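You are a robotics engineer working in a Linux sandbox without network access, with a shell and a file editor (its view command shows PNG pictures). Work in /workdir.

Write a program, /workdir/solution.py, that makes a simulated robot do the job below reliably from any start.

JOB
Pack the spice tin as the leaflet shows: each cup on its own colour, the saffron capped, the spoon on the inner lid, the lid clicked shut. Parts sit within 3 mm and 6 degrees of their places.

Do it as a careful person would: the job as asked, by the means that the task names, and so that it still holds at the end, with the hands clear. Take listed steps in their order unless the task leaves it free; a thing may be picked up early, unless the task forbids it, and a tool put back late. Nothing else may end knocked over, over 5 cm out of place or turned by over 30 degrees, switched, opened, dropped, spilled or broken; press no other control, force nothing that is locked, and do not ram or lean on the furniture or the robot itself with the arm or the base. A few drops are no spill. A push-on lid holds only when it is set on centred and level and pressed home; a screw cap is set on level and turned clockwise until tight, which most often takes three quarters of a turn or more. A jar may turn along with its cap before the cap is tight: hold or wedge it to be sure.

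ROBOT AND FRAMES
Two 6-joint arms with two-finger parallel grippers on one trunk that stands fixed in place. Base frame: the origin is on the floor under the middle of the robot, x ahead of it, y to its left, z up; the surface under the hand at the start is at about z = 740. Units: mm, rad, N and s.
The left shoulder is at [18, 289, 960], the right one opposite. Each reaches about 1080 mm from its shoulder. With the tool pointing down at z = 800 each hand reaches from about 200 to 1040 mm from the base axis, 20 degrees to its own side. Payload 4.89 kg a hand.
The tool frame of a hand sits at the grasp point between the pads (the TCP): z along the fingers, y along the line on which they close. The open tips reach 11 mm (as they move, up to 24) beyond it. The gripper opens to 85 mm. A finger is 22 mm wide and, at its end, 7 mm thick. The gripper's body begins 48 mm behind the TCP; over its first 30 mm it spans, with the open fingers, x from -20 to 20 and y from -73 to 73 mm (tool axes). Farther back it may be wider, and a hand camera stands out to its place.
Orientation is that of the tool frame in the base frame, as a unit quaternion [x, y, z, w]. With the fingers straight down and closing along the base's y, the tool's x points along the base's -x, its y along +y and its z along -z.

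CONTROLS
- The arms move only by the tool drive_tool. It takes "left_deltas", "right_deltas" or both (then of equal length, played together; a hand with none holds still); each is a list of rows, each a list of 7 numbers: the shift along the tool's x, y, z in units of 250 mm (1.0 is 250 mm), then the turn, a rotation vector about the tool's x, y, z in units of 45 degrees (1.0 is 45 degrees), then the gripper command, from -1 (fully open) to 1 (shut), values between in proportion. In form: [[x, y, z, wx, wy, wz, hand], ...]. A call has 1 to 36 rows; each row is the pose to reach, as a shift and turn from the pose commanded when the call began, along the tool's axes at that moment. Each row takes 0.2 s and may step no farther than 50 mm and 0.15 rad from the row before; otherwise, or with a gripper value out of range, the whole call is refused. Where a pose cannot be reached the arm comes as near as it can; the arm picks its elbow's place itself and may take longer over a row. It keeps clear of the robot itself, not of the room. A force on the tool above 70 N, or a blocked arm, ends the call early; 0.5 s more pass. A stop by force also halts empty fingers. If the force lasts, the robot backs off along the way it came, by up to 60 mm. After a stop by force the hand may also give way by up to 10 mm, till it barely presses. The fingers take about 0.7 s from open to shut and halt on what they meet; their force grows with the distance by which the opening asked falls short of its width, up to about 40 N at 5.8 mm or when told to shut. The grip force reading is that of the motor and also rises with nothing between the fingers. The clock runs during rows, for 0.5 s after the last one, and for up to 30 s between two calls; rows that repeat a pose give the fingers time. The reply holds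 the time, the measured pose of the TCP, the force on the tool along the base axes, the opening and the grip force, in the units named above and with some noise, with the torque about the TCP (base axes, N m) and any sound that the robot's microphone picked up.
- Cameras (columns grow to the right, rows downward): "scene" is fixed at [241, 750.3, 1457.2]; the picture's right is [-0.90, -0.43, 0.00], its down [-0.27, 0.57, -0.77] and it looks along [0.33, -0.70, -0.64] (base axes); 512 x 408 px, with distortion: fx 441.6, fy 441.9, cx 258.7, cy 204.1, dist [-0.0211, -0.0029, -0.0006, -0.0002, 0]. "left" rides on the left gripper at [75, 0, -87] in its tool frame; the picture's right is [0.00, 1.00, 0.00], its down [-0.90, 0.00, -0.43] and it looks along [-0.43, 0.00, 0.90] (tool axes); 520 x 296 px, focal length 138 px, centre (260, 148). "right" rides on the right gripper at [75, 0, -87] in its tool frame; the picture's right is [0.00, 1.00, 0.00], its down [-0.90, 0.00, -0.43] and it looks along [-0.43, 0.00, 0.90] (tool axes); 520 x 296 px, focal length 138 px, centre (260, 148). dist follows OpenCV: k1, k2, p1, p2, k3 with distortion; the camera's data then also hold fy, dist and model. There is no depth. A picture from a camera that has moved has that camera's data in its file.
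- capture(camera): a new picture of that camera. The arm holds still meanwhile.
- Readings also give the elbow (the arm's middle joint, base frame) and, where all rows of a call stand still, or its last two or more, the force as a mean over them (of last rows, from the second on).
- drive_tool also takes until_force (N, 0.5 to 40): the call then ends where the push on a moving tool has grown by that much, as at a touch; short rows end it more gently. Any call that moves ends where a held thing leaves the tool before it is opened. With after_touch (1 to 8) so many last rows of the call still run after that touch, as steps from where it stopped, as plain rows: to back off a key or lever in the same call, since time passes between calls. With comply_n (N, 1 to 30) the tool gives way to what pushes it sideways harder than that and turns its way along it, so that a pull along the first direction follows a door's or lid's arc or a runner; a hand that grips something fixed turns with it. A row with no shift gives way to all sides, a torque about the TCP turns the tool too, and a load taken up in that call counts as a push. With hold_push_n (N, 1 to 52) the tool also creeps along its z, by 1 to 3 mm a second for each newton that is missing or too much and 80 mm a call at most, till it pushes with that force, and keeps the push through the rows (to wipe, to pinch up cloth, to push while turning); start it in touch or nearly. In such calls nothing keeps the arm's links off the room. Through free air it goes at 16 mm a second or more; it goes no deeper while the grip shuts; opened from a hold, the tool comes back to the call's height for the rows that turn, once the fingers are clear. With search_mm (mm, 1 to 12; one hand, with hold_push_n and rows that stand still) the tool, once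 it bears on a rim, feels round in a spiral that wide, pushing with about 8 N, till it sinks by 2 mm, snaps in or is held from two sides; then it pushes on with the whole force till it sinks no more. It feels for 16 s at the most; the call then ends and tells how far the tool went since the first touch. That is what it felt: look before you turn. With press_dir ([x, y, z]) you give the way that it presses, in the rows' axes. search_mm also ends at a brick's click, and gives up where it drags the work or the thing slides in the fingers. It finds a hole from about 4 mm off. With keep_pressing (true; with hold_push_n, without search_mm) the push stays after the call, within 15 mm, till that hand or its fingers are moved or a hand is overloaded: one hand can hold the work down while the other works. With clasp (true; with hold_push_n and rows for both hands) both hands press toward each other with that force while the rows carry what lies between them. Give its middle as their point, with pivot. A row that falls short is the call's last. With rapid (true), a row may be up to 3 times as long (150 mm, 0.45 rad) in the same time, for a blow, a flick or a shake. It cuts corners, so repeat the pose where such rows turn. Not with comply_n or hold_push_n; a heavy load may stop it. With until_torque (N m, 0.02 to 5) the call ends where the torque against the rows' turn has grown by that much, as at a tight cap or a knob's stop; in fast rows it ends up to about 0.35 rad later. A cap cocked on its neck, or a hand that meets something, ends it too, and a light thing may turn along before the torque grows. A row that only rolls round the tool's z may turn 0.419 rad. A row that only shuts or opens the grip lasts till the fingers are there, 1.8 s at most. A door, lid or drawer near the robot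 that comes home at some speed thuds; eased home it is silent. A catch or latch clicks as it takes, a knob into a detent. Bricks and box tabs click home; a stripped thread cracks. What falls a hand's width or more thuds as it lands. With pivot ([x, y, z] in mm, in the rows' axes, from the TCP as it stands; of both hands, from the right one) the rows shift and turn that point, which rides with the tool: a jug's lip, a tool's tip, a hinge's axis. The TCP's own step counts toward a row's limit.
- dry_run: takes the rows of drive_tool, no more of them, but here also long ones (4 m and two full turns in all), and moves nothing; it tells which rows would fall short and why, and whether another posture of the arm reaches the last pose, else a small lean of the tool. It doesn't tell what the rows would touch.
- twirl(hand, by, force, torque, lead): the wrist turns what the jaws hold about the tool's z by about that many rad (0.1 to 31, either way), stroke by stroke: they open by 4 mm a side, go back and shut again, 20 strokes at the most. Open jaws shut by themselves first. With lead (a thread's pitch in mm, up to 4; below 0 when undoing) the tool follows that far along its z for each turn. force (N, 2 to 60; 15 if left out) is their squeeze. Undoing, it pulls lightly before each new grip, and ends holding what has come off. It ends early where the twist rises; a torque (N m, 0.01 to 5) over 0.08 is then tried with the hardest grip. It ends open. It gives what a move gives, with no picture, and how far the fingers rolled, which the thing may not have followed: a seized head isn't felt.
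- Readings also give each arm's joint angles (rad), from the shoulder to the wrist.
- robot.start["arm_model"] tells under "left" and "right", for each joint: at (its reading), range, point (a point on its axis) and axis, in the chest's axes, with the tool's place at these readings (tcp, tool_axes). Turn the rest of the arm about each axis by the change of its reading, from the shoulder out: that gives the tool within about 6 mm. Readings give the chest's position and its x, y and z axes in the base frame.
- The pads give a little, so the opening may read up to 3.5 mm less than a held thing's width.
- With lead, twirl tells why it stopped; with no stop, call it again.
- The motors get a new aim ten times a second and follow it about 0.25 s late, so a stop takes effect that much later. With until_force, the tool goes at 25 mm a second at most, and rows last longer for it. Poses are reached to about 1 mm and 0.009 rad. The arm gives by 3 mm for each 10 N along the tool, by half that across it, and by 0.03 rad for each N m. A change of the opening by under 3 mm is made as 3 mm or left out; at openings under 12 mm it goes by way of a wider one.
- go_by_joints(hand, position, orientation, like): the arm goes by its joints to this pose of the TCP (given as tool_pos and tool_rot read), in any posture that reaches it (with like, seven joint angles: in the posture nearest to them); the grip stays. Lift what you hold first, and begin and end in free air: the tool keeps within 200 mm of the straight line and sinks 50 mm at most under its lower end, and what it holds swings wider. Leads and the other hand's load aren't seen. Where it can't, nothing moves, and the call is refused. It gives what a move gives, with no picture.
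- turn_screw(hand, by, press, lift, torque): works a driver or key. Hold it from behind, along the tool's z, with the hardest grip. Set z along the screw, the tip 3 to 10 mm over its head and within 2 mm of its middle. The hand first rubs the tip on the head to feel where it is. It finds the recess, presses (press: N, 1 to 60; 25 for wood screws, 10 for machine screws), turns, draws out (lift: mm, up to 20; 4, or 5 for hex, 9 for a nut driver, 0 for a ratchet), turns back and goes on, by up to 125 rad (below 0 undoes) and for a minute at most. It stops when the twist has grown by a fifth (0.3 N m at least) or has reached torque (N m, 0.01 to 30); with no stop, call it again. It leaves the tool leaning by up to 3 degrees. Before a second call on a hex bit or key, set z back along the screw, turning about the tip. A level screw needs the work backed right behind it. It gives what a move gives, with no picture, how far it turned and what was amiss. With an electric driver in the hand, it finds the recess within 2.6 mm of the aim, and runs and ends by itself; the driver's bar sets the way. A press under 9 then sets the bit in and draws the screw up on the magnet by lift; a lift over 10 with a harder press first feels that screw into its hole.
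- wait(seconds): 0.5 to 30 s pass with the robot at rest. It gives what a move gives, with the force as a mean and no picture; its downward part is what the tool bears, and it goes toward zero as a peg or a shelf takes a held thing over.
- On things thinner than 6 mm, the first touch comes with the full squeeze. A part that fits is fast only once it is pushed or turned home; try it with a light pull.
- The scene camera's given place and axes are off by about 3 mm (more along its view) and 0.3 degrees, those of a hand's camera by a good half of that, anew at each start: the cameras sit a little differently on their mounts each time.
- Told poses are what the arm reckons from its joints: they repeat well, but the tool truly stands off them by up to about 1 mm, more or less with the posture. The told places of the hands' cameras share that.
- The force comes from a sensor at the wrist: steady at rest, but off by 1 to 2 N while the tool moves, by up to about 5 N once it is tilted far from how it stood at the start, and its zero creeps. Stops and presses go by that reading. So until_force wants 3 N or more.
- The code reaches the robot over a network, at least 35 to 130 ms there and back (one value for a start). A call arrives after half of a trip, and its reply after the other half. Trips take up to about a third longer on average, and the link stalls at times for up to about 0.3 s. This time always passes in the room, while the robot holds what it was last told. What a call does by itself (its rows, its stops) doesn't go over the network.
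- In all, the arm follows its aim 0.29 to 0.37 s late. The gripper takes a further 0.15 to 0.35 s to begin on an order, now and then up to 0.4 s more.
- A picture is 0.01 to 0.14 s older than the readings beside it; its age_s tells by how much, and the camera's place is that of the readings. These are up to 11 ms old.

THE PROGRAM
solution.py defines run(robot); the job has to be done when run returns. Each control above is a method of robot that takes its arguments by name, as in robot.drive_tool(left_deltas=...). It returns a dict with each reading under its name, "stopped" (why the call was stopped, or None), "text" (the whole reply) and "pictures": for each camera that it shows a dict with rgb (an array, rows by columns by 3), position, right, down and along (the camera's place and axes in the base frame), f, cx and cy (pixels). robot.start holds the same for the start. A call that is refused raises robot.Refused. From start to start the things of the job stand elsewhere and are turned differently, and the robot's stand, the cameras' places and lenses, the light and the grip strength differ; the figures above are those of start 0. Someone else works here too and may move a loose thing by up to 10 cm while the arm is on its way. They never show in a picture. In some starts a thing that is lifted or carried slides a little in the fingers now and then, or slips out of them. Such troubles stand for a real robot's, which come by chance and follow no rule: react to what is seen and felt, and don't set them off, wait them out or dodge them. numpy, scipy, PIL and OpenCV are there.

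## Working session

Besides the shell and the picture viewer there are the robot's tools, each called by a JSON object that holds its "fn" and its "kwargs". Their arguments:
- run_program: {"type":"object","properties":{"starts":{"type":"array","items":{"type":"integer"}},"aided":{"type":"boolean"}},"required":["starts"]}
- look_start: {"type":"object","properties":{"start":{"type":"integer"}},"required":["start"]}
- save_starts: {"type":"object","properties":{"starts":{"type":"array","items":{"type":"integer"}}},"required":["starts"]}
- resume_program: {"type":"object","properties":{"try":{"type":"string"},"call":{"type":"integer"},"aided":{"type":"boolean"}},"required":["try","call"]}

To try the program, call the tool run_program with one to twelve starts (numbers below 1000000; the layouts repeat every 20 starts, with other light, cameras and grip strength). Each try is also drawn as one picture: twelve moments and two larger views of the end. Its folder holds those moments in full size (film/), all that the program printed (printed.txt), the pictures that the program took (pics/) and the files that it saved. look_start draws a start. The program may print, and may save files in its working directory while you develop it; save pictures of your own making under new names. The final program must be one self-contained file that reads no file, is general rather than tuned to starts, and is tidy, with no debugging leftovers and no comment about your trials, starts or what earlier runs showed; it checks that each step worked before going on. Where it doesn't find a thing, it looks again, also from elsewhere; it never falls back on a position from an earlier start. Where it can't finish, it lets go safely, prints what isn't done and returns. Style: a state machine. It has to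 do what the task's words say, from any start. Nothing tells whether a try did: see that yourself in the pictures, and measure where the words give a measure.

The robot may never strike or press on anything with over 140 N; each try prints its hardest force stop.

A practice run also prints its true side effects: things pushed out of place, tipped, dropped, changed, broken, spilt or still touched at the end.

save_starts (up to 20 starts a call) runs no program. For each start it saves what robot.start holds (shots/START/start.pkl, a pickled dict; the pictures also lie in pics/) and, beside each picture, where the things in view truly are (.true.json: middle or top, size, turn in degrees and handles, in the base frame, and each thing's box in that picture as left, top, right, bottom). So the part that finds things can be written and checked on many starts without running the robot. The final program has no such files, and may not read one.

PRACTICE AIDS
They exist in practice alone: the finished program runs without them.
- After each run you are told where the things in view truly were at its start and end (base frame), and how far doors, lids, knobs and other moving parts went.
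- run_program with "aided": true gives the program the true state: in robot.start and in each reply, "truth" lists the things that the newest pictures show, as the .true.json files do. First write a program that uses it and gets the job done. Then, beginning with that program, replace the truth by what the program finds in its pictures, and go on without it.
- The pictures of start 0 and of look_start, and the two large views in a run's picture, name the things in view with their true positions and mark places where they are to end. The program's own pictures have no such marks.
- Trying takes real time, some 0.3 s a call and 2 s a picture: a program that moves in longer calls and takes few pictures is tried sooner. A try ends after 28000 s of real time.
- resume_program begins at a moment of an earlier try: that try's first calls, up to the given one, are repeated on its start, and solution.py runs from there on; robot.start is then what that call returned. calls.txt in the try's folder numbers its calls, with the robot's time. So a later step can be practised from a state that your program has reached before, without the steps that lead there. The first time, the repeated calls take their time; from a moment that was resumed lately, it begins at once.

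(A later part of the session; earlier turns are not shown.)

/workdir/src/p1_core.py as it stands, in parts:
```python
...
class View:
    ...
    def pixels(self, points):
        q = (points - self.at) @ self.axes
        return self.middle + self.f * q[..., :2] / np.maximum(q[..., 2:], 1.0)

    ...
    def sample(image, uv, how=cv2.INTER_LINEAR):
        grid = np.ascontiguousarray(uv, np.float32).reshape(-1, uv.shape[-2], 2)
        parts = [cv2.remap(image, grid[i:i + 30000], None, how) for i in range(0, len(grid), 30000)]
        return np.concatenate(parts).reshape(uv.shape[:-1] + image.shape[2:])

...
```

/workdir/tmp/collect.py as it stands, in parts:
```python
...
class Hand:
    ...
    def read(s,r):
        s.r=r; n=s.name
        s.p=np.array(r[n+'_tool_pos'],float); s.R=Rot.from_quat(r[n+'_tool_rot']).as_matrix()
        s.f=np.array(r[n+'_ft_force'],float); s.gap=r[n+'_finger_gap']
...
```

```bash
cd /workdir && ls -la . src tmp runs | head -120 && cat src/p0_head.py src/p1_core.py
```

```text
.:
total 36
drwxr-xr-x  8 agent agent 4096 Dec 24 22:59 .
drwxr-xr-x 22 root  root  4096 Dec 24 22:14 ..
drwxr-xr-x  2 agent agent 4096 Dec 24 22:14 pics
drwxr-xr-x 19 agent agent 4096 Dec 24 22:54 runs
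drwxr-xr-x 22 agent agent 4096 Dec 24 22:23 shots
-rw-r--r--  1 agent agent 3164 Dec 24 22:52 solution.py
drwxr-xr-x  2 agent agent 4096 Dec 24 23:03 src
drwxr-xr-x  3 agent agent 4096 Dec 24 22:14 start0
drwxr-xr-x  2 agent agent 4096 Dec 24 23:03 tmp

runs:
total 76
drwxr-xr-x 19 agent agent 4096 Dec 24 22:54 .
drwxr-xr-x  8 agent agent 4096 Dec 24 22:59 ..
drwxr-xr-x  4 agent agent 4096 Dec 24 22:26 002_start4
drwxr-xr-x  4 agent agent 4096 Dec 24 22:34 003_start4
drwxr-xr-x  4 agent agent 4096 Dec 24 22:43 004_start4
drwxr-xr-x  4 agent agent 4096 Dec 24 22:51 005_start20
drwxr-xr-x  4 agent agent 4096 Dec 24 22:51 005_start31
drwxr-xr-x  4 agent agent 4096 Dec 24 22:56 006_start1
drwxr-xr-x  4 agent agent 4096 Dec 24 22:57 006_start14
drwxr-xr-x  4 agent agent 4096 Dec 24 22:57 006_start16
drwxr-xr-x  4 agent agent 4096 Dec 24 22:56 006_start17
drwxr-xr-x  4 agent agent 4096 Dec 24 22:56 006_start18
drwxr-xr-x  4 agent agent 4096 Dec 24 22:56 006_start19
drwxr-xr-x  4 agent agent 4096 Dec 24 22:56 006_start22
drwxr-xr-x  4 agent agent 4096 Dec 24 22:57 006_start25
drwxr-xr-x  4 agent agent 4096 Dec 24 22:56 006_start3
drwxr-xr-x  4 agent agent 4096 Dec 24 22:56 006_start32
drwxr-xr-x  4 agent agent 4096 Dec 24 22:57 006_start8
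drwxr-xr-x  4 agent agent 4096 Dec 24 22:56 006_start9

src:
total 36
drwxr-xr-x 2 agent agent  4096 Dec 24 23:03 .
drwxr-xr-x 8 agent agent  4096 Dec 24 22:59 ..
-rw-r--r-- 1 agent agent   152 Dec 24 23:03 p0_head.py
-rw-r--r-- 1 agent agent  8714 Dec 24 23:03 p1_core.py
-rw-r--r-- 1 agent agent 10649 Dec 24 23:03 p2_things.py

tmp:
total 19752
drwxr-xr-x 2 agent agent    4096 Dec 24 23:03 .
drwxr-xr-x 8 agent agent    4096 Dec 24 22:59 ..
-rw-r--r-- 1 agent agent 1952998 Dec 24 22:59 a.png
-rw-r--r-- 1 agent agent 2198890 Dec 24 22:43 b.png
-rw-r--r-- 1 agent agent    1947 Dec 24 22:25 base.py
-rw-r--r-- 1 agent agent    1022 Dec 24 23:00 cal.py
-rw-r--r-- 1 agent agent    1221 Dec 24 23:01 col.py
-rw-r--r-- 1 agent agent    3164 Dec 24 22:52 collect.py
-rw-r--r-- 1 agent agent    1386 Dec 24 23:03 data.py
-rw-r--r-- 1 agent agent    1916 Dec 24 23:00 dims.py
-rw-r--r-- 1 agent agent    1592 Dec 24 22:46 hand0.py
-rw-r--r-- 1 agent agent 4506864 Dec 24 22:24 m_left.png
-rw-r--r-- 1 agent agent 4771711 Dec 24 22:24 m_right.png
-rw-r--r-- 1 agent agent 6741378 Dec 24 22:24 m_scene.png
-rw-r--r-- 1 agent agent    1089 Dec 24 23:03 t_survey.py
-rw-r--r-- 1 agent agent     312 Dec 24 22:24 up.py
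-rw-r--r-- 1 agent agent     939 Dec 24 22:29 vis.py
from dataclasses import dataclass

import cv2
import numpy as np
from scipy.ndimage import maximum_filter
from scipy.spatial.transform import Rotation

# ------------------------------------------------------------------ geometry helpers

UP = np.array([0.0, 0.0, 1.0])
FINGERS_DOWN = np.diag([-1.0, 1.0, -1.0])
# The hand camera's place and its right, down and along axes (as columns) in the tool frame.
CAMERA_AT = np.array([75.0, 0.0, -87.0])
CAMERA_AXES = np.array([[0.0, -0.903, -0.43], [1.0, 0.0, 0.0], [0.0, -0.43, 0.903]])


def turn(rotvec):
    return Rotation.from_rotvec(np.asarray(rotvec, float)).as_matrix()


def about_z(degrees):
    return turn(UP * np.radians(degrees))


def toward(degrees):
    """Level unit vector at this heading."""
    a = np.radians(degrees)
    return np.array([np.cos(a), np.sin(a), 0.0])


def heading_of(v):
    return np.degrees(np.arctan2(v[1], v[0]))


def wrap(degrees, period=360.0):
    return (degrees + period / 2) % period - period / 2


def lean_of(axis):
    """The level rotation vector that takes the vertical to this axis."""
    side = np.cross(UP, axis)
    size = np.linalg.norm(side)
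    return side / size * np.arctan2(size, axis[2]) if size > 1e-9 else np.zeros(3)


def at_height(p, z):
    return np.array([p[0], p[1], z], float)


def apart(a, b):
    """Level distance."""
    return np.hypot(a[0] - b[0], a[1] - b[1])


def tip_reach(gap):
    """How far the fingertips stand out beyond the TCP at this opening."""
    return float(np.interp(gap, [0, 20, 30, 40, 48, 54, 60, 70, 85],
                           [24.0, 24.2, 23.8, 22.5, 21.3, 20.2, 18.7, 16.3, 11.0]))


def circle(radius, height=0.0, count=48, centre=(0.0, 0.0)):
    """Points and tangents (count x 2 x 3) of a level circle."""
    a = (np.arange(count) + 0.5) * 2 * np.pi / count
    c, s = np.cos(a), np.sin(a)
    points = np.stack([centre[0] + radius * c, centre[1] + radius * s, height + 0 * a], 1)
    return np.stack([points, np.stack([-s, c, 0 * a], 1)], 1)


def line(a, b, count):
    """Points and tangents of a straight edge."""
    a, b = np.asarray(a, float), np.asarray(b, float)
    points = a + np.linspace(0, 1, count)[:, None] * (b - a)
    return np.stack([points, np.broadcast_to((b - a) / np.linalg.norm(b - a), points.shape)], 1)


def placed(curves, position, axes):
    out = curves @ axes.T
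    out[:, 0] += position
    return out


# ------------------------------------------------------------------ pictures

YELLOW = np.array([0.3, 0.7, -1.0], np.float32)


class View:
    """One picture of a hand camera, ready for edge and colour measurements."""

    def __init__(self, picture, gap, mount=None):
        self.f = float(picture["f"])
        self.middle = np.array([picture["cx"], picture["cy"]], float) - 0.5
        self.told_at = np.array(picture["position"], float)
        self.told_axes = Rotation.from_matrix(
            np.array([picture["right"], picture["down"], picture["along"]], float).T).as_matrix()
        self.tool_axes = self.told_axes @ Rotation.from_matrix(CAMERA_AXES).as_matrix().T
        self.tool_at = self.told_at - self.tool_axes @ CAMERA_AT
        self.remount(np.zeros(6) if mount is None else mount)
        self.rgb = np.asarray(picture["rgb"], np.float32)
        self.clear = self._clear_of_gripper(gap)
        self.frame = np.ones_like(self.clear)
        self.brightness = float(np.log(np.median(self.rgb[self.clear > 0], 0) + 8).mean())
        self.smooth = cv2.GaussianBlur(self.rgb, (0, 0), 0.6)
        soft = cv2.GaussianBlur(self.rgb, (0, 0), 0.8)
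        gx = cv2.Scharr(soft, cv2.CV_32F, 1, 0) / 32
        gy = cv2.Scharr(soft, cv2.CV_32F, 0, 1) / 32
        power = (gx * gx + gy * gy).sum(2)
        self.faint = 3.0 * float(np.sqrt(np.median(power[self.clear > 0]))) + 1.0
        # Edge directions as doubled angles, so that dark-to-light and light-to-dark count alike.
        flow = np.dstack([(gx * gx - gy * gy).sum(2), (2 * gx * gy).sum(2)])
        flow = cv2.GaussianBlur(flow, (0, 0), 0.9)
        flow /= (cv2.GaussianBlur(power, (0, 0), 0.9) + self.faint ** 2)[..., None]
        self.flow = np.dstack([flow * self.clear[..., None], self.clear])

    def remount(self, mount):
        """Corrects the told camera place by a shift and a turn in the camera's own axes."""
        self.at = self.told_at + self.told_axes @ mount[:3]
        self.axes = self.told_axes @ turn(mount[3:])

    def _clear_of_gripper(self, gap):
        inner, tip = gap / 2, tip_reach(gap)
        pad = [(11.5, y, z) for y in (inner - 0.5, inner + 8.5) for z in (tip + 0.5, tip - 40)]
        knuckle = [(15, y, z) for y in (inner, inner + 17) for z in (tip - 36, tip - 50)]
        links = knuckle + [(20, inner * 0.8 + 2, tip - 47), (20, 1, -72), (20, 70, -80),
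                           (15, inner * 0.6 + 48, -45)]
        body = [(30, y, z) for y in (-45, 45) for z in (-51, -90)]
        clear = np.ones(self.rgb.shape[:2], np.uint8)
        for solid in (pad, links, body):
            corners = np.array(solid + [(-x, y, z) for x, y, z in solid], float)
            for side in (1, -1):
                uv = self.pixels(self.tool_at + (corners * [1, side, 1]) @ self.tool_axes.T)
                cv2.fillConvexPoly(clear, cv2.convexHull(np.round(uv).astype(np.int32)), 0)
        return cv2.erode(clear, np.ones((5, 5), np.uint8), borderValue=0).astype(np.float32)

    def pixels(self, points):
        q = (points - self.at) @ self.axes
        return self.middle + self.f * q[..., :2] / np.maximum(q[..., 2:], 1.0)

    def outline(self, curves):
        """Pixels and unit normals, in the picture, of points with tangents."""
        uv = self.pixels(curves[..., 0, :])
        t = self.pixels(curves[..., 0, :] + 0.5 * curves[..., 1, :]) - uv
        t /= np.linalg.norm(t, axis=-1, keepdims=True) + 1e-9
        return uv, np.stack([-t[..., 1], t[..., 0]], -1)

    @staticmethod
    def sample(image, uv, how=cv2.INTER_LINEAR):
        grid = np.ascontiguousarray(uv, np.float32).reshape(-1, uv.shape[-2], 2)
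        parts = [cv2.remap(image, grid[i:i + 30000], None, how) for i in range(0, len(grid), 30000)]
        return np.concatenate(parts).reshape(uv.shape[:-1] + image.shape[2:])

    def support(self, curves):
        """How well picture edges run along these curves (up to 1), and the share of them in view."""
        uv, n = self.outline(curves)
        s = self.sample(self.flow, uv)
        along = s[..., 0] * (n[..., 0] ** 2 - n[..., 1] ** 2) + s[..., 1] * 2 * n[..., 0] * n[..., 1]
        seen = s[..., 2].mean(-1)
        return along.mean(-1) / np.maximum(seen, 0.4), seen

    def colours(self, points):
        """The colours at those of the points that are in view."""
        uv = self.pixels(points)
        return self.sample(self.smooth, uv)[self.sample(self.clear, uv) > 0.99]

    def edge_offsets(self, uv, normal, width, steel):
        """For each outline point, the way along its normal to the nearby edge, and a weight.

        Where steel is set, only a change from grey (inside) to wood (outside) is an edge."""
        t = np.linspace(-2.5, 2.5, 21) * width
        grid = uv[:, None] + normal[:, None] * t[:, None]
        slope = (self.sample(self.smooth, grid + 0.5 * normal[:, None], cv2.INTER_CUBIC)
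                 - self.sample(self.smooth, grid - 0.5 * normal[:, None], cv2.INTER_CUBIC))
        power = np.where(steel[:, None], 9 * np.maximum(slope @ YELLOW, 0) ** 2, (slope ** 2).sum(-1))
        power = power * np.exp(-0.5 * (t / width) ** 2)
        total = power.sum(1) + 1e-6
        weight = total / (total + 10 * self.faint ** 2)
        clear = self.sample(self.clear, uv[:, None])[:, 0] > 0.99
        return (power @ t) / total, weight * clear


def fit_edges(views, curves_of, steel, start, spread, widths=(2.5, 2.0, 1.5, 1.5, 1.2, 1.2, 1.2, 1.2), prior=None):
    """Fits the parameters of curves_of(parameters, view) to the edges in the views.

    spread says how far each parameter may be expected to lie from prior (or from start)."""
    x = np.array(start, float)
    prior = x.copy() if prior is None else np.asarray(prior, float)
    spread = np.asarray(spread, float)
    for width in widths:
        normal_matrix = np.eye(len(x))
        pull = (prior - x) / spread
        for view in views:
            uv, normal = view.outline(curves_of(x, view))
            offset, weight = view.edge_offsets(uv, normal, width, steel)
            weight = 2.0 * weight / (1 + (offset / width) ** 2)
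            slopes = np.stack([
                ((view.pixels(curves_of(x + 0.01 * step, view)[:, 0]) - uv) * normal).sum(1) / 0.01
                for step in np.diag(spread)], 1)
            normal_matrix += slopes.T @ (slopes * weight[:, None])
            pull += slopes.T @ (weight * offset * 1.4)
        x += np.linalg.solve(normal_matrix, pull) * spread
    return x
```

```bash
cd /workdir && cat src/p2_things.py && cat tmp/data.py tmp/t_survey.py
```

```text
# ------------------------------------------------------------------ the parts

BOARD = 750.0       # top of the board that the parts lie on
TABLE = 740.0


@dataclass(frozen=True, eq=False)
class Shape:
    """A round part, described from the middle of its top edge."""
    edge: np.ndarray        # the curves that pictures show of it
    steel: np.ndarray       # which of their points part steel from wood
    radius: float
    height: float           # of the top edge over the part's foot
    lean: float             # its tilt in degrees when it stands over the board's edge
    lean_drop: float        # how much lower its top edge is then
    patch: np.ndarray       # where its colour is read
    crown: float = 0.0      # how far a knob or ring stands over the top edge


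def make_shape(circles, radius, height, lean, lean_drop, patch, crown=0.0):
    edge = np.concatenate([circle(r, z, n) for r, z, n, _ in circles])
    steel = np.concatenate([np.full(n, is_steel) for _, _, n, is_steel in circles])
    patch = np.concatenate([circle(r, z, 12) for r, z in patch])
    return Shape(edge, steel, radius, height, lean, lean_drop, patch, crown)


CUP = make_shape([(22.6, 0, 48, False)], 24.0, 40.0, 19, 5, [(12, 0), (6, 0)])
CAP = make_shape([(27.2, 0, 48, True)], 27.0, 12.5, 19, 2, [(16, 0), (8, 0)])
SPOON = make_shape([(13.4, 0, 32, False)], 16.0, 19.5, 33, 11, [(14.5, 0)])
INNER_LID = make_shape([(95.9, 0, 96, True), (19.3, 12, 32, False)], 96.0, 3.7, 5, 0, [(19, 10)], 13.0)
LID = make_shape([(103.2, 0, 96, True), (15.1, 22.5, 32, False)], 103.5, 32.0, 5, 0, [(7, 24)], 26.0)

# Each part's shape and colour: log(R/G), log(G/B) and log(brightness / the picture's brightness).
PARTS = {
    "saffron": (CUP, (0.88, 0.21, -0.83)),
    "cinnamon": (CUP, (0.47, 0.30, -0.58)),
    "cardamom": (CUP, (-0.04, 0.53, -0.57)),
    "pepper": (CUP, (0.13, 0.10, -0.88)),
    "ginger": (CUP, (0.17, 0.34, -0.15)),
    "turmeric": (CUP, (0.27, 0.92, -0.24)),
    "sugar": (CUP, (0.09, 0.13, -0.06)),
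    "cap": (CAP, (0.08, 0.09, 0.07)),
    "spoon": (SPOON, (0.35, 0.36, -0.35)),
    "inner lid": (INNER_LID, (0.22, 0.60, -0.25)),
    "lid": (LID, (0.08, 0.05, -0.80)),
}
HANDLE_END, HANDLE_WIDTH = 56.0, 10.0
HANDLE = np.concatenate([line((20, y, -0.5), (HANDLE_END - 3, y, -0.5), 12)
                         for y in (-HANDLE_WIDTH / 2, HANDLE_WIDTH / 2)])


@dataclass
class Pose:
    at: np.ndarray          # the middle of the top edge
    axis: np.ndarray
    yaw: float = 0.0        # matters for the spoon (its handle) and the tin (from label to back)
    score: float = 0.0

    @property
    def axes(self):
        return turn(lean_of(self.axis)) @ about_z(self.yaw)

    @property
    def tilt(self):
        return float(np.degrees(np.linalg.norm(lean_of(self.axis))))


def colour_code(view, points):
    colours = view.colours(points)
    if len(colours) < 0.6 * len(points):
        return None
    r, g, b = np.log(np.median(colours, 0) + 8)
    return np.array([r - g, g - b, (r + g + b) / 3 - view.brightness])


def colour_misfit(code, name):
    """Squared distance, in usual spreads, of a colour from that of this part."""
    wanted = np.array(PARTS[name][1])
    spread = np.array([0.06, 0.06, 0.2]) + np.array([0.06, 0.12, 0.0]) * np.abs(wanted)
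    return float((((code - wanted) / spread) ** 2).sum())


def steepness(view, points):
    """A view's worth for these places: 1 straight below it, 0 where it looks too flatly."""
    ray = points - view.at
    cosine = -ray[..., 2] / np.linalg.norm(ray, axis=-1)
    return np.clip((cosine - 0.57) / 0.35, 0, 1)


def joint_support(views, curves, places):
    """The views' mean support for the same curves set at each of these places."""
    total, weight = np.zeros(len(places)), np.full(len(places), 0.1)
    shift = np.stack([places, 0 * places], 1)[:, None].astype(np.float32)
    for view in views:
        worth = steepness(view, places) * (view.sample(view.frame, view.pixels(places)[None])[0] > 0)
        near = worth > 0
        if near.any():
            support, seen = view.support(curves.astype(np.float32) + shift[near])
            worth = worth[near] * np.clip(2.5 * seen - 1, 0, 1)
            total[near] += worth * support
            weight[near] += worth
    return total / weight


def part_colour(views, shape, pose):
    points = placed(shape.patch, pose.at, pose.axes)[:, 0]
    codes = [(colour_code(view, points), steepness(view, pose.at)) for view in views]
    codes = [(code, worth) for code, worth in codes if code is not None and worth > 0]
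    if not codes:
        return None
    return np.average([code for code, _ in codes], 0, [worth ** 2 for _, worth in codes])


def search_shape(views, shape, middle, reach, count):
    """The likeliest poses of a shape within reach (x, y) of middle: upright or leaning."""
    step = 3.0
    xs, ys = (c + np.arange(-r, r + 0.1, step) for c, r in zip(middle, reach))
    grid = np.stack([*np.meshgrid(xs, ys, indexing="ij"), np.zeros((len(xs), len(ys)))], -1).reshape(-1, 3)
    top = BOARD + shape.height
    rough = joint_support(views, shape.edge[::3], grid + UP * (top - shape.lean_drop / 2))
    rough = maximum_filter(rough.reshape(len(xs), len(ys)), 3).ravel()
    chosen = np.argsort(-rough)[:max(600, len(grid) // 16)]
    stances = [(top, UP, 1.0), (top - BOARD + TABLE, UP, 0.9)]
    stances += [(top - shape.lean_drop, turn(toward(a) * np.radians(shape.lean)) @ UP, 0.95)
                for a in range(0, 360, 45)]
    scores = np.array([
        odds * joint_support(views, placed(shape.edge[::2], 0, turn(lean_of(axis))), grid[chosen] + UP * z)
        for z, axis, odds in stances])
    found = []
    for i in np.argsort(-scores.max(0)):
        if all(apart(grid[chosen[i]], other.at) > 0.6 * shape.radius for other in found):
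            z, axis, _ = stances[scores[:, i].argmax()]
            found.append(Pose(grid[chosen[i]] + UP * z, axis, score=scores[:, i].max()))
            if len(found) == count:
                break
    return found


def aim_handle(views, pose):
    """Sets a spoon pose's yaw to where its handle points; gives the evidence for a handle there."""
    best = -np.inf
    yaws = np.arange(0, 360, 3.0)
    level = turn(lean_of(pose.axis))
    curves = np.array([placed(HANDLE, pose.at, level @ about_z(a)) for a in yaws])
    total = weight = 0.0
    for view in views:
        worth = steepness(view, pose.at)
        support, seen = view.support(curves)
        core = view.sample(view.smooth, view.pixels((curves[:, :12, 0] + curves[:, 12:, 0]) / 2))
        redness = np.log((core[..., 0] + 8) / (core[..., 1] + 8))
        total = total + worth * seen * (support + np.clip(4 * (redness - 0.2), -0.5, 0.5).mean(1))
        weight = weight + worth * seen
    evidence = total / (weight + 0.1)
    pose.yaw = float(yaws[np.argmax(evidence)])
    return float(np.max(evidence))


def fit_part(views, shape, pose):
    """Fits a pose closely; its score is the support in the view that agrees least."""
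    views = [view for view in views if steepness(view, pose.at) > 0.1
             and view.support(placed(shape.edge, pose.at, pose.axes))[1] > 0.5]
    if not views:
        return Pose(pose.at, pose.axis, pose.yaw, 0.0)
    edge, steel = shape.edge, shape.steel
    if shape is SPOON:
        edge, steel = np.concatenate([edge, HANDLE]), np.zeros(len(edge) + len(HANDLE), bool)

    def curves_of(x, _):
        return placed(edge, x[:3], turn([x[3], x[4], 0]) @ about_z(x[5]))

    tilt = np.radians(shape.lean) * 0.6
    x = fit_edges(views, curves_of, steel, [*pose.at, *lean_of(pose.axis)[:2], pose.yaw],
                  [4, 4, 4, tilt, tilt, 8])
    score = min(float(view.support(curves_of(x, view))[0]) for view in views)
    return Pose(x[:3], turn([x[3], x[4], 0]) @ UP, x[5], score)


def find_parts(views, names, middle, reach, taken):
    """Finds the named parts near middle. taken lists (place, radius) of what is known to be there."""
    offers = []
    for shape in {PARTS[name][0] for name in names}:
        kin = [name for name in names if PARTS[name][0] is shape]
        for pose in search_shape(views, shape, middle, reach, 14 + 2 * len(kin)):
            if pose.score < 0.2 or any(apart(pose.at, at) < r + shape.radius - 12 for at, r in taken):
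                continue
            if shape is SPOON:
                aim_handle(views, pose)
            pose = fit_part(views, shape, pose)
            code = part_colour(views, shape, pose)
            if code is None:
                continue
            value = joint_support(views, placed(shape.edge, 0, pose.axes), pose.at[None])[0]
            if shape is SPOON:
                value = 0.6 * value + 0.4 * min(aim_handle(views, Pose(pose.at, pose.axis)), 1.0)
            low = TABLE + shape.height - 3 - 0.2 * shape.lean_drop - pose.at[2]
            value -= 0.03 * max(low, pose.at[2] - BOARD - shape.height - 3, 0)
            offers += [(value - 0.015 * colour_misfit(code, name), name, pose) for name in kin]
    found = {}
    for value, name, pose in sorted(offers, key=lambda o: (PARTS[o[1]][0].radius < 50, -o[0])):
        radius = PARTS[name][0].radius
        if value > 0.25 and name not in found and all(
                apart(pose.at, other.at) > radius + PARTS[n][0].radius - 12 for n, other in found.items()):
            found[name] = Pose(pose.at, pose.axis, pose.yaw, value)
    DEBUG.append(offers)
    return found
DEBUG=[]


# ------------------------------------------------------------------ the tin

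TIN_RADIUS, TIN_TOP, TIN_FLOOR, TIN_LEDGE = 100.0, BOARD + 58, BOARD + 4, BOARD + 50
SEAT_TOP, SEAT_PITCH = BOARD + 19, 63.5
SEAT_HEADINGS = {"cardamom": 0, "cinnamon": 60, "sugar": 120, "turmeric": 180, "ginger": 240, "pepper": 300}
SEATS = {"saffron": np.zeros(3), **{name: SEAT_PITCH * toward(a) for name, a in SEAT_HEADINGS.items()}}
TIN_RIM = circle(99.7, TIN_TOP, 160)


def seat_rings(names):
    return [circle(26.3, SEAT_TOP, 32, SEATS[name]) for name in names]


def calibrate(views, tin):
    """Fits the empty tin and the camera's mount together, from views turned about the tin."""
    edge = np.concatenate([TIN_RIM] + seat_rings(SEATS))

    def curves_of(x, view):
        view.remount(x[3:])
        return placed(edge, [x[0], x[1], 0], about_z(x[2]))

    x = fit_edges(views, curves_of, np.arange(len(edge)) < len(TIN_RIM), [*tin.at[:2], tin.yaw] + [0] * 6,
                  [4, 4, 4] + [2] * 3 + [0.004] * 3, widths=(4, 4, 3, 3, 2, 2, 1.5, 1.5, 1.2, 1.2, 1.2))
    score = min(float(view.support(curves_of(x, view))[0]) for view in views)
    return Pose(at_height(x, TIN_TOP), UP, x[2], score), x[3:]
import pickle,glob,sys,os
def lib(*parts):
    ns={}
    for p in parts: exec(compile(open(f'/workdir/src/{p}.py').read(),p,'exec'),ns)
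    return ns
def logs():
    for f in sorted(glob.glob('/workdir/runs/00[56]_*/log.pkl')):
        yield f.split('/')[-2].split('start')[1],pickle.load(open(f,'rb'))
import numpy as np
def true_top(t,board):
    """true reference point and axis"""
    c=np.array(t['centre'],float); n=t['name']; ax=np.array([0,0,1.])
    if t['tilt']:
        d=c-board; ex=abs(d[0])-185; ey=abs(d[1])-410
        u=np.array([np.sign(d[0]),0,0]) if ex>ey else np.array([0,np.sign(d[1]),0])
        a=np.radians(t['tilt']); ax=ax*np.cos(a)+u*np.sin(a)
    if 'spoon' in n: return c-20*np.array([np.cos(np.radians(t['yaw'])),np.sin(np.radians(t['yaw'])),0])+ax*9.7,ax
    h={'spice tin lid':3.2,'flat inner lid':-4.8,'small cup lid':6,'spice tin':29}.get(n,20)
    return c+ax*h,ax
NAME={'small cup lid':'cap','spice spoon':'spoon','flat inner lid':'inner lid','spice tin lid':'lid'}
for n in 'saffron cinnamon cardamom pepper ginger turmeric sugar'.split(): NAME[n+' cup']=n
def mounts(ns,L):
    M={}
    for h in ('left','right'):
        ls=[l for l in L if l['tag']=='spice tin' and l['hand']==h]
        c=np.array(ls[0]['truth']['spice tin']['centre'])
        M[h]=ns['calibrate']([ns['View'](l['pic'],85) for l in ls],ns['Pose'](c,ns['UP']))[1]
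    return M
import sys,time; sys.path.insert(0,'tmp')
from data import *
ns=lib('p0_head','p1_core','p2_things'); globals().update(ns)
np.set_printoptions(precision=2,suppress=True,linewidth=200)
for s,L in logs():
    M=mounts(ns,L)
    ls=[l for l in L if l['tag']=='survey']; T=ls[0]['truth']; board=np.array(T['spice board']['centre']); tin=np.array(T['spice tin']['centre'])
    V=[View(l['pic'],85,M[l['hand']]) for l in ls]
    t0=time.time(); F=find_parts(V,list(PARTS),tin[:2]+[-30,0],(230,520),[(tin,100)]); dt=time.time()-t0
    offers=ns['DEBUG'][-1]
    out=[]
    for tn,n in NAME.items():
        c,ax=true_top(T[tn],board)
        wrong=max([o[0] for o in offers if o[1]==n and apart(o[2].at,c)>25]+[-9])
        if n not in F: out.append(f'{n} MISSING'); continue
        e=np.linalg.norm(F[n].at-c); a=np.degrees(np.arccos(min(1,F[n].axis@ax)))
        extra=' yaw%.0f'%wrap(F[n].yaw-T[tn]['yaw']) if n=='spoon' else ''
        out.append('%s %.2f/%.2f'%(n[:4],F[n].score,max(wrong,0))+(' ERR %.0fmm %.0fdeg'%(e,a) if e>4 or a>7 else '')+extra)
    print(s,'%.0fs'%dt,'|'.join(out))
```

```bash
cd /workdir && cat solution.py && cat tmp/base.py tmp/hand0.py
```

```text
import numpy as np, cv2, pickle
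from scipy.spatial.transform import Rotation as Rot
DOWN=np.diag([-1.,1,-1])
def Rz(a): return Rot.from_euler('z',a,degrees=True).as_matrix()
def G(gap): return float(np.clip(1-2*gap/85,-1,1))
class Hand:
    def __init__(s,robot,name):
        s.robot=robot; s.name=name; s.g=-1.0; s.read(robot.start); s.yaw=0.; s.side=1 if name=='left' else -1
    def read(s,r):
        s.r=r; n=s.name
        s.p=np.array(r[n+'_tool_pos'],float); s.R=Rot.from_quat(r[n+'_tool_rot']).as_matrix()
        s.f=np.array(r[n+'_ft_force'],float); s.gap=r[n+'_finger_gap']
    def heading(s,p):
        d=np.array(p[:2])-[60,420*s.side]
        return np.degrees(np.arctan2(d[1],d[0])+s.side*np.arcsin(133/np.hypot(*d)))
    def move(s,p,yaw=None,g=None,step=45,hold=1,**kw):
        yaw=s.yaw if yaw is None else yaw; p=np.array(p,float)
        if abs(yaw-s.yaw)>150:
            s.move((p+s.p)/2,(yaw+s.yaw)/2,g,step,0)
        R=Rz(yaw)@DOWN
        d=s.R.T@(p-s.p); w=Rot.from_matrix(s.R.T@R).as_rotvec()
        n=max(1,int(np.ceil(max(np.linalg.norm(d)/step,np.linalg.norm(w)/0.14))))
        s.g=s.g if g is None else g
        rows=[[float(v) for v in list(d*k/n/250)+list(w*k/n/(np.pi/4))+[s.g]] for k in range(1,n+1)]
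        r=s.robot.drive_tool(**{s.name+'_deltas':rows+[rows[-1]]*hold},**kw)
        s.read(r); s.yaw=yaw
        s.err=np.round(s.p-p,1); s.aerr=np.round(np.degrees(Rot.from_matrix(s.R@R.T).as_rotvec()),2)
        if r['stopped'] or 'heard' in r['text']: print('!!',r['stopped'],[l for l in r['text'].split('\n') if 'heard' in l])
        return r
def run(robot):
    rng=np.random.default_rng(int(robot.start['left_tool_pos'][0]*10))
    H={n:Hand(robot,n) for n in ('left','right')}
    T={t['name']:t for t in robot.start['truth']}
    log=[]
    def shot(A,tag):
        r=robot.capture(camera=A.name)
        for t in r['truth']:
            if t['name'] in T and np.linalg.norm(np.array(t['centre'])-T[t['name']]['centre'])>3: print('MOVED',t['name'],T[t['name']]['centre'],t['centre'],'at',tag,A.p)
            T[t['name']]=t
        log.append(dict(tag=tag,hand=A.name,pic=r['pictures'][A.name],truth=dict(T),p=A.p,R=A.R,gap=A.gap))
    def park(A): A.move([400,480*A.side,980],0)
    for A in H.values(): park(A)
    tin=np.array(T['spice tin']['centre'])
    for A in H.values():
        for dx,dy in [(-85,370),(55,370),(55,125),(-85,125)]:
            A.move([tin[0]+dx,tin[1]+dy*A.side,920],0); shot(A,'survey')
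        h=A.heading(tin)
        for yaw,z in [(-120,850),(0,850),(120,850),(40,900)]:
            A.move([tin[0],tin[1],z],h+yaw); shot(A,'spice tin')
        names=[n for n in T if (' cup' in n or 'lid' in n or 'spoon' in n) and ('left' if T[n]['centre'][1]>0 else 'right')==A.name]
        sg=1
        for n in sorted(names,key=lambda n:abs(T[n]['centre'][1])):
            c=np.array(T[n]['centre'])+rng.normal(0,3,3)
            z=max(T[n]['foot_top_z'][1]+45,835)
            h=A.heading(c)
            for yaw in (-110*sg,0,110*sg):
                A.move([c[0],c[1],z],h+yaw); shot(A,n)
            sg=-sg
        A.move(A.p+[0,0,60]); park(A)
    pickle.dump(log,open('log.pkl','wb'))
import numpy as np, cv2, pickle, os, time
from scipy.spatial.transform import Rotation as Rot
def Rz(a): return Rot.from_euler('z',a,degrees=True).as_matrix()
def Ry(a): return Rot.from_euler('y',a,degrees=True).as_matrix()
def Rx(a): return Rot.from_euler('x',a,degrees=True).as_matrix()
DOWN=np.diag([-1.,1,-1])
CAM=np.array([75.,0,-87])
class Arm:
    def __init__(s,robot,name):
        s.robot=robot; s.name=name; s.g=-1.0; s.read(robot.start); s.cp=s.p.copy(); s.cR=s.R.copy()
    def read(s,r):
        s.r=r; n=s.name
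        s.p=np.array(r[n+'_tool_pos'],float); s.R=Rot.from_quat(r[n+'_tool_rot']).as_matrix()
        s.f=np.array(r[n+'_ft_force'],float); s.gap=r[n+'_finger_gap']
    def rows(s,p,R,g=None,step=40,astep=0.13,n=None):
        d=s.cR.T@(np.array(p,float)-s.cp); w=Rot.from_matrix(s.cR.T@R).as_rotvec()
        n=n or max(1,int(np.ceil(max(np.linalg.norm(d)/step,np.linalg.norm(w)/astep))))
        g=s.g if g is None else g
        return [list(d*k/n/250)+list(w*k/n/(np.pi/4))+[g] for k in range(1,n+1)]
    def move(s,p,R=None,g=None,step=40,astep=0.13,hold=0,**kw):
        R=s.cR if R is None else R
        rows=s.rows(p,R,g,step,astep)
        if len(rows)+hold>36:
            mid=Rot.from_matrix(s.cR)*Rot.from_rotvec(Rot.from_matrix(s.cR.T@R).as_rotvec()/2)
            s.move((s.cp+np.array(p))/2,mid.as_matrix(),g,step,astep,**kw); return s.move(p,R,g,step,astep,hold,**kw)
        rows+= [rows[-1]]*hold
        r=s.robot.drive_tool(**{s.name+'_deltas':[[float(v) for v in x] for x in rows]},**kw)
        if g is not None: s.g=g
        s.read(r)
        if r['stopped'] or kw or np.linalg.norm(s.p-p)>5: s.cp=s.p.copy(); s.cR=s.R.copy()
        else: s.cp=np.array(p,float); s.cR=R.copy()
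        return r
    def grip(s,gap):
        return s.move(s.cp,g=float(np.clip(1-2*gap/85,-1,1)),hold=3)
    def shot(s):
        return s.robot.capture(camera=s.name)
def truth(r):
    t=r.get('truth')
    return t
import numpy as np, cv2, pickle
from scipy.spatial.transform import Rotation as Rot
DOWN=np.diag([-1.,1,-1])
def Rz(a): return Rot.from_euler('z',a,degrees=True).as_matrix()
def G(gap): return float(np.clip(1-2*gap/85,-1,1))
class Hand:
    def __init__(s,robot,name):
        s.robot=robot; s.name=name; s.g=-1.0; s.read(robot.start); s.yaw=0.; s.side=1 if name=='left' else -1
    def read(s,r):
        s.r=r; n=s.name
        s.p=np.array(r[n+'_tool_pos'],float); s.R=Rot.from_quat(r[n+'_tool_rot']).as_matrix()
        s.f=np.array(r[n+'_ft_force'],float); s.gap=r[n+'_finger_gap']
    def heading(s,p):
        d=np.array(p[:2])-[60,420*s.side]
        return np.degrees(np.arctan2(d[1],d[0])+s.side*np.arcsin(133/np.hypot(*d)))
    def move(s,p,yaw=None,g=None,step=45,hold=1,**kw):
        yaw=s.yaw if yaw is None else yaw; p=np.array(p,float)
        if abs(yaw-s.yaw)>150:
            s.move((p+s.p)/2,(yaw+s.yaw)/2,g,step,0)
        R=Rz(yaw)@DOWN
        d=s.R.T@(p-s.p); w=Rot.from_matrix(s.R.T@R).as_rotvec()
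        n=max(1,int(np.ceil(max(np.linalg.norm(d)/step,np.linalg.norm(w)/0.14))))
        s.g=s.g if g is None else g
        rows=[[float(v) for v in list(d*k/n/250)+list(w*k/n/(np.pi/4))+[s.g]] for k in range(1,n+1)]
        r=s.robot.drive_tool(**{s.name+'_deltas':rows+[rows[-1]]*hold},**kw)
        s.read(r); s.yaw=yaw
        s.err=np.round(s.p-p,1); s.aerr=np.round(np.degrees(Rot.from_matrix(s.R@R.T).as_rotvec()),2)
        if r['stopped'] or 'heard' in r['text']: print('!!',r['stopped'],[l for l in r['text'].split('\n') if 'heard' in l])
        return r
```

```bash
cd /workdir && python3 - <<'E'
import re
s=open('src/p2_things.py').read()
s=s.replace("(view.sample(view.frame, view.pixels(places)[None])[0] > 0)","(view.sample(view.frame, view.pixels(places)[:, None])[:, 0] > 0)")
s=s.replace("    best = -np.inf\n","")
open('src/p2_things.py','w').write(s)
E
timeout 550 python3 tmp/t_survey.py
```

```text
20 5s cap 0.56/0.49|spoo 0.84/0.35 yaw1|inne 0.54/0.00|lid 0.68/0.00|saff 0.80/0.55 ERR 7mm 2deg|cinn 0.76/0.56|card 0.74/0.53|pepp 0.86/0.46|ging 0.58/0.62|turm 0.70/0.42|suga 0.47/0.65 ERR 4mm 15deg
31 5s cap 0.56/0.40|spoo 0.84/0.20 ERR 7mm 21deg yaw6|inne 0.64/0.08|lid 0.65/0.00|saff 0.86/0.65|cinn 0.87/0.62|card 0.79/0.58|pepp 0.89/0.45|ging 0.56/0.67 ERR 12mm 14deg|turm 0.76/0.51|suga 0.58/0.69
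1 6s cap 0.51/0.25|spoo 0.83/0.64 yaw0|inne 0.58/0.00|lid 0.73/0.00|saff 0.84/0.61|cinn 0.89/0.62|card 0.80/0.62|pepp 0.91/0.43|ging 0.64/0.65|turm 0.72/0.58|suga 0.64/0.72
14 6s cap 0.52/0.27|spoo 0.87/0.68 yaw1|inne 0.53/0.00|lid 0.71/0.00|saff 0.87/0.64|cinn 0.89/0.64|card 0.80/0.60|pepp 0.89/0.44|ging 0.61/0.67|turm 0.73/0.55|suga 0.61/0.69
16 6s cap 0.48/0.38|spoo 0.83/0.75 ERR 1mm 8deg yaw-0|inne 0.60/0.18|lid 0.68/0.00|saff 0.89/0.62|cinn 0.87/0.61|card 0.77/0.60|pepp 0.90/0.37|ging 0.63/0.67|turm 0.73/0.55|suga 0.48/0.70
17 6s cap 0.50/0.31|spoo 0.87/0.68 yaw-0|inne 0.57/0.00|lid 0.67/0.00|saff 0.77/0.59 ERR 10mm 2deg|cinn 0.88/0.51|card 0.82/0.60|pepp 0.88/0.41|ging 0.58/0.62|turm 0.76/0.58|suga 0.45/0.66 ERR 3mm 20deg
18 6s cap 0.49/0.41|spoo 0.88/0.71 ERR 9mm 17deg yaw5|inne 0.55/0.00|lid 0.67/0.00|saff 0.88/0.65|cinn 0.88/0.62|card 0.86/0.57|pepp 0.87/0.38|ging 0.62/0.69|turm 0.85/0.58|suga 0.63/0.69
19 6s cap 0.53/0.30|spoo 0.85/0.78 yaw0|inne 0.62/0.00|lid 0.64/0.00|saff 0.88/0.55|cinn 0.80/0.56|card 0.74/0.58|pepp 0.86/0.33|ging 0.73/0.62|turm 0.81/0.53|suga 0.51/0.65
22 6s cap 0.48/0.24|spoo 0.82/0.70 yaw-1|inne 0.53/0.00|lid 0.64/0.00|saff 0.86/0.62|cinn 0.87/0.60|card 0.80/0.61|pepp 0.88/0.38|ging 0.64/0.68|turm 0.78/0.54|suga 0.48/0.70 ERR 5mm 14deg
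25 6s cap 0.50/0.36|spoo 0.78/0.33 yaw-1|inne 0.52/0.00|lid 0.74/0.00|saff 0.81/0.62 ERR 4mm 1deg|cinn 0.88/0.48|card 0.86/0.61|pepp 0.87/0.45|ging 0.57/0.64|turm 0.65/0.55|suga 0.57/0.69
3 6s cap 0.49/0.42|spoo 0.87/0.69 yaw0|inne 0.51/0.10|lid 0.59/0.00|saff 0.86/0.62|cinn 0.86/0.68|card 0.79/0.55|pepp 0.90/0.43|ging 0.64/0.70|turm 0.70/0.63|suga 0.54/0.70 ERR 7mm 12deg
32 6s cap 0.54/0.39|spoo 0.88/0.82 yaw-1|inne 0.52/0.08|lid 0.70/0.00|saff 0.88/0.64|cinn 0.86/0.63|card 0.78/0.51|pepp 0.86/0.44|ging 0.70/0.66|turm 0.77/0.51|suga 0.56/0.68
8 5s cap 0.56/0.34|spoo 0.86/0.64 yaw0|inne 0.61/0.03|lid 0.73/0.00|saff 0.84/0.59|cinn 0.85/0.61|card 0.82/0.59|pepp 0.89/0.46|ging 0.55/0.68 ERR 305mm 1deg|turm 0.74/0.53|suga 0.74/0.74 ERR 307mm 2deg
9 6s cap 0.55/0.41|spoo 0.87/0.70 yaw-1|inne 0.59/0.01|lid 0.74/0.00|saff 0.88/0.63|cinn 0.88/0.57|card 0.83/0.59|pepp 0.89/0.42|ging 0.79/0.65|turm 0.83/0.56|suga 0.62/0.72
```

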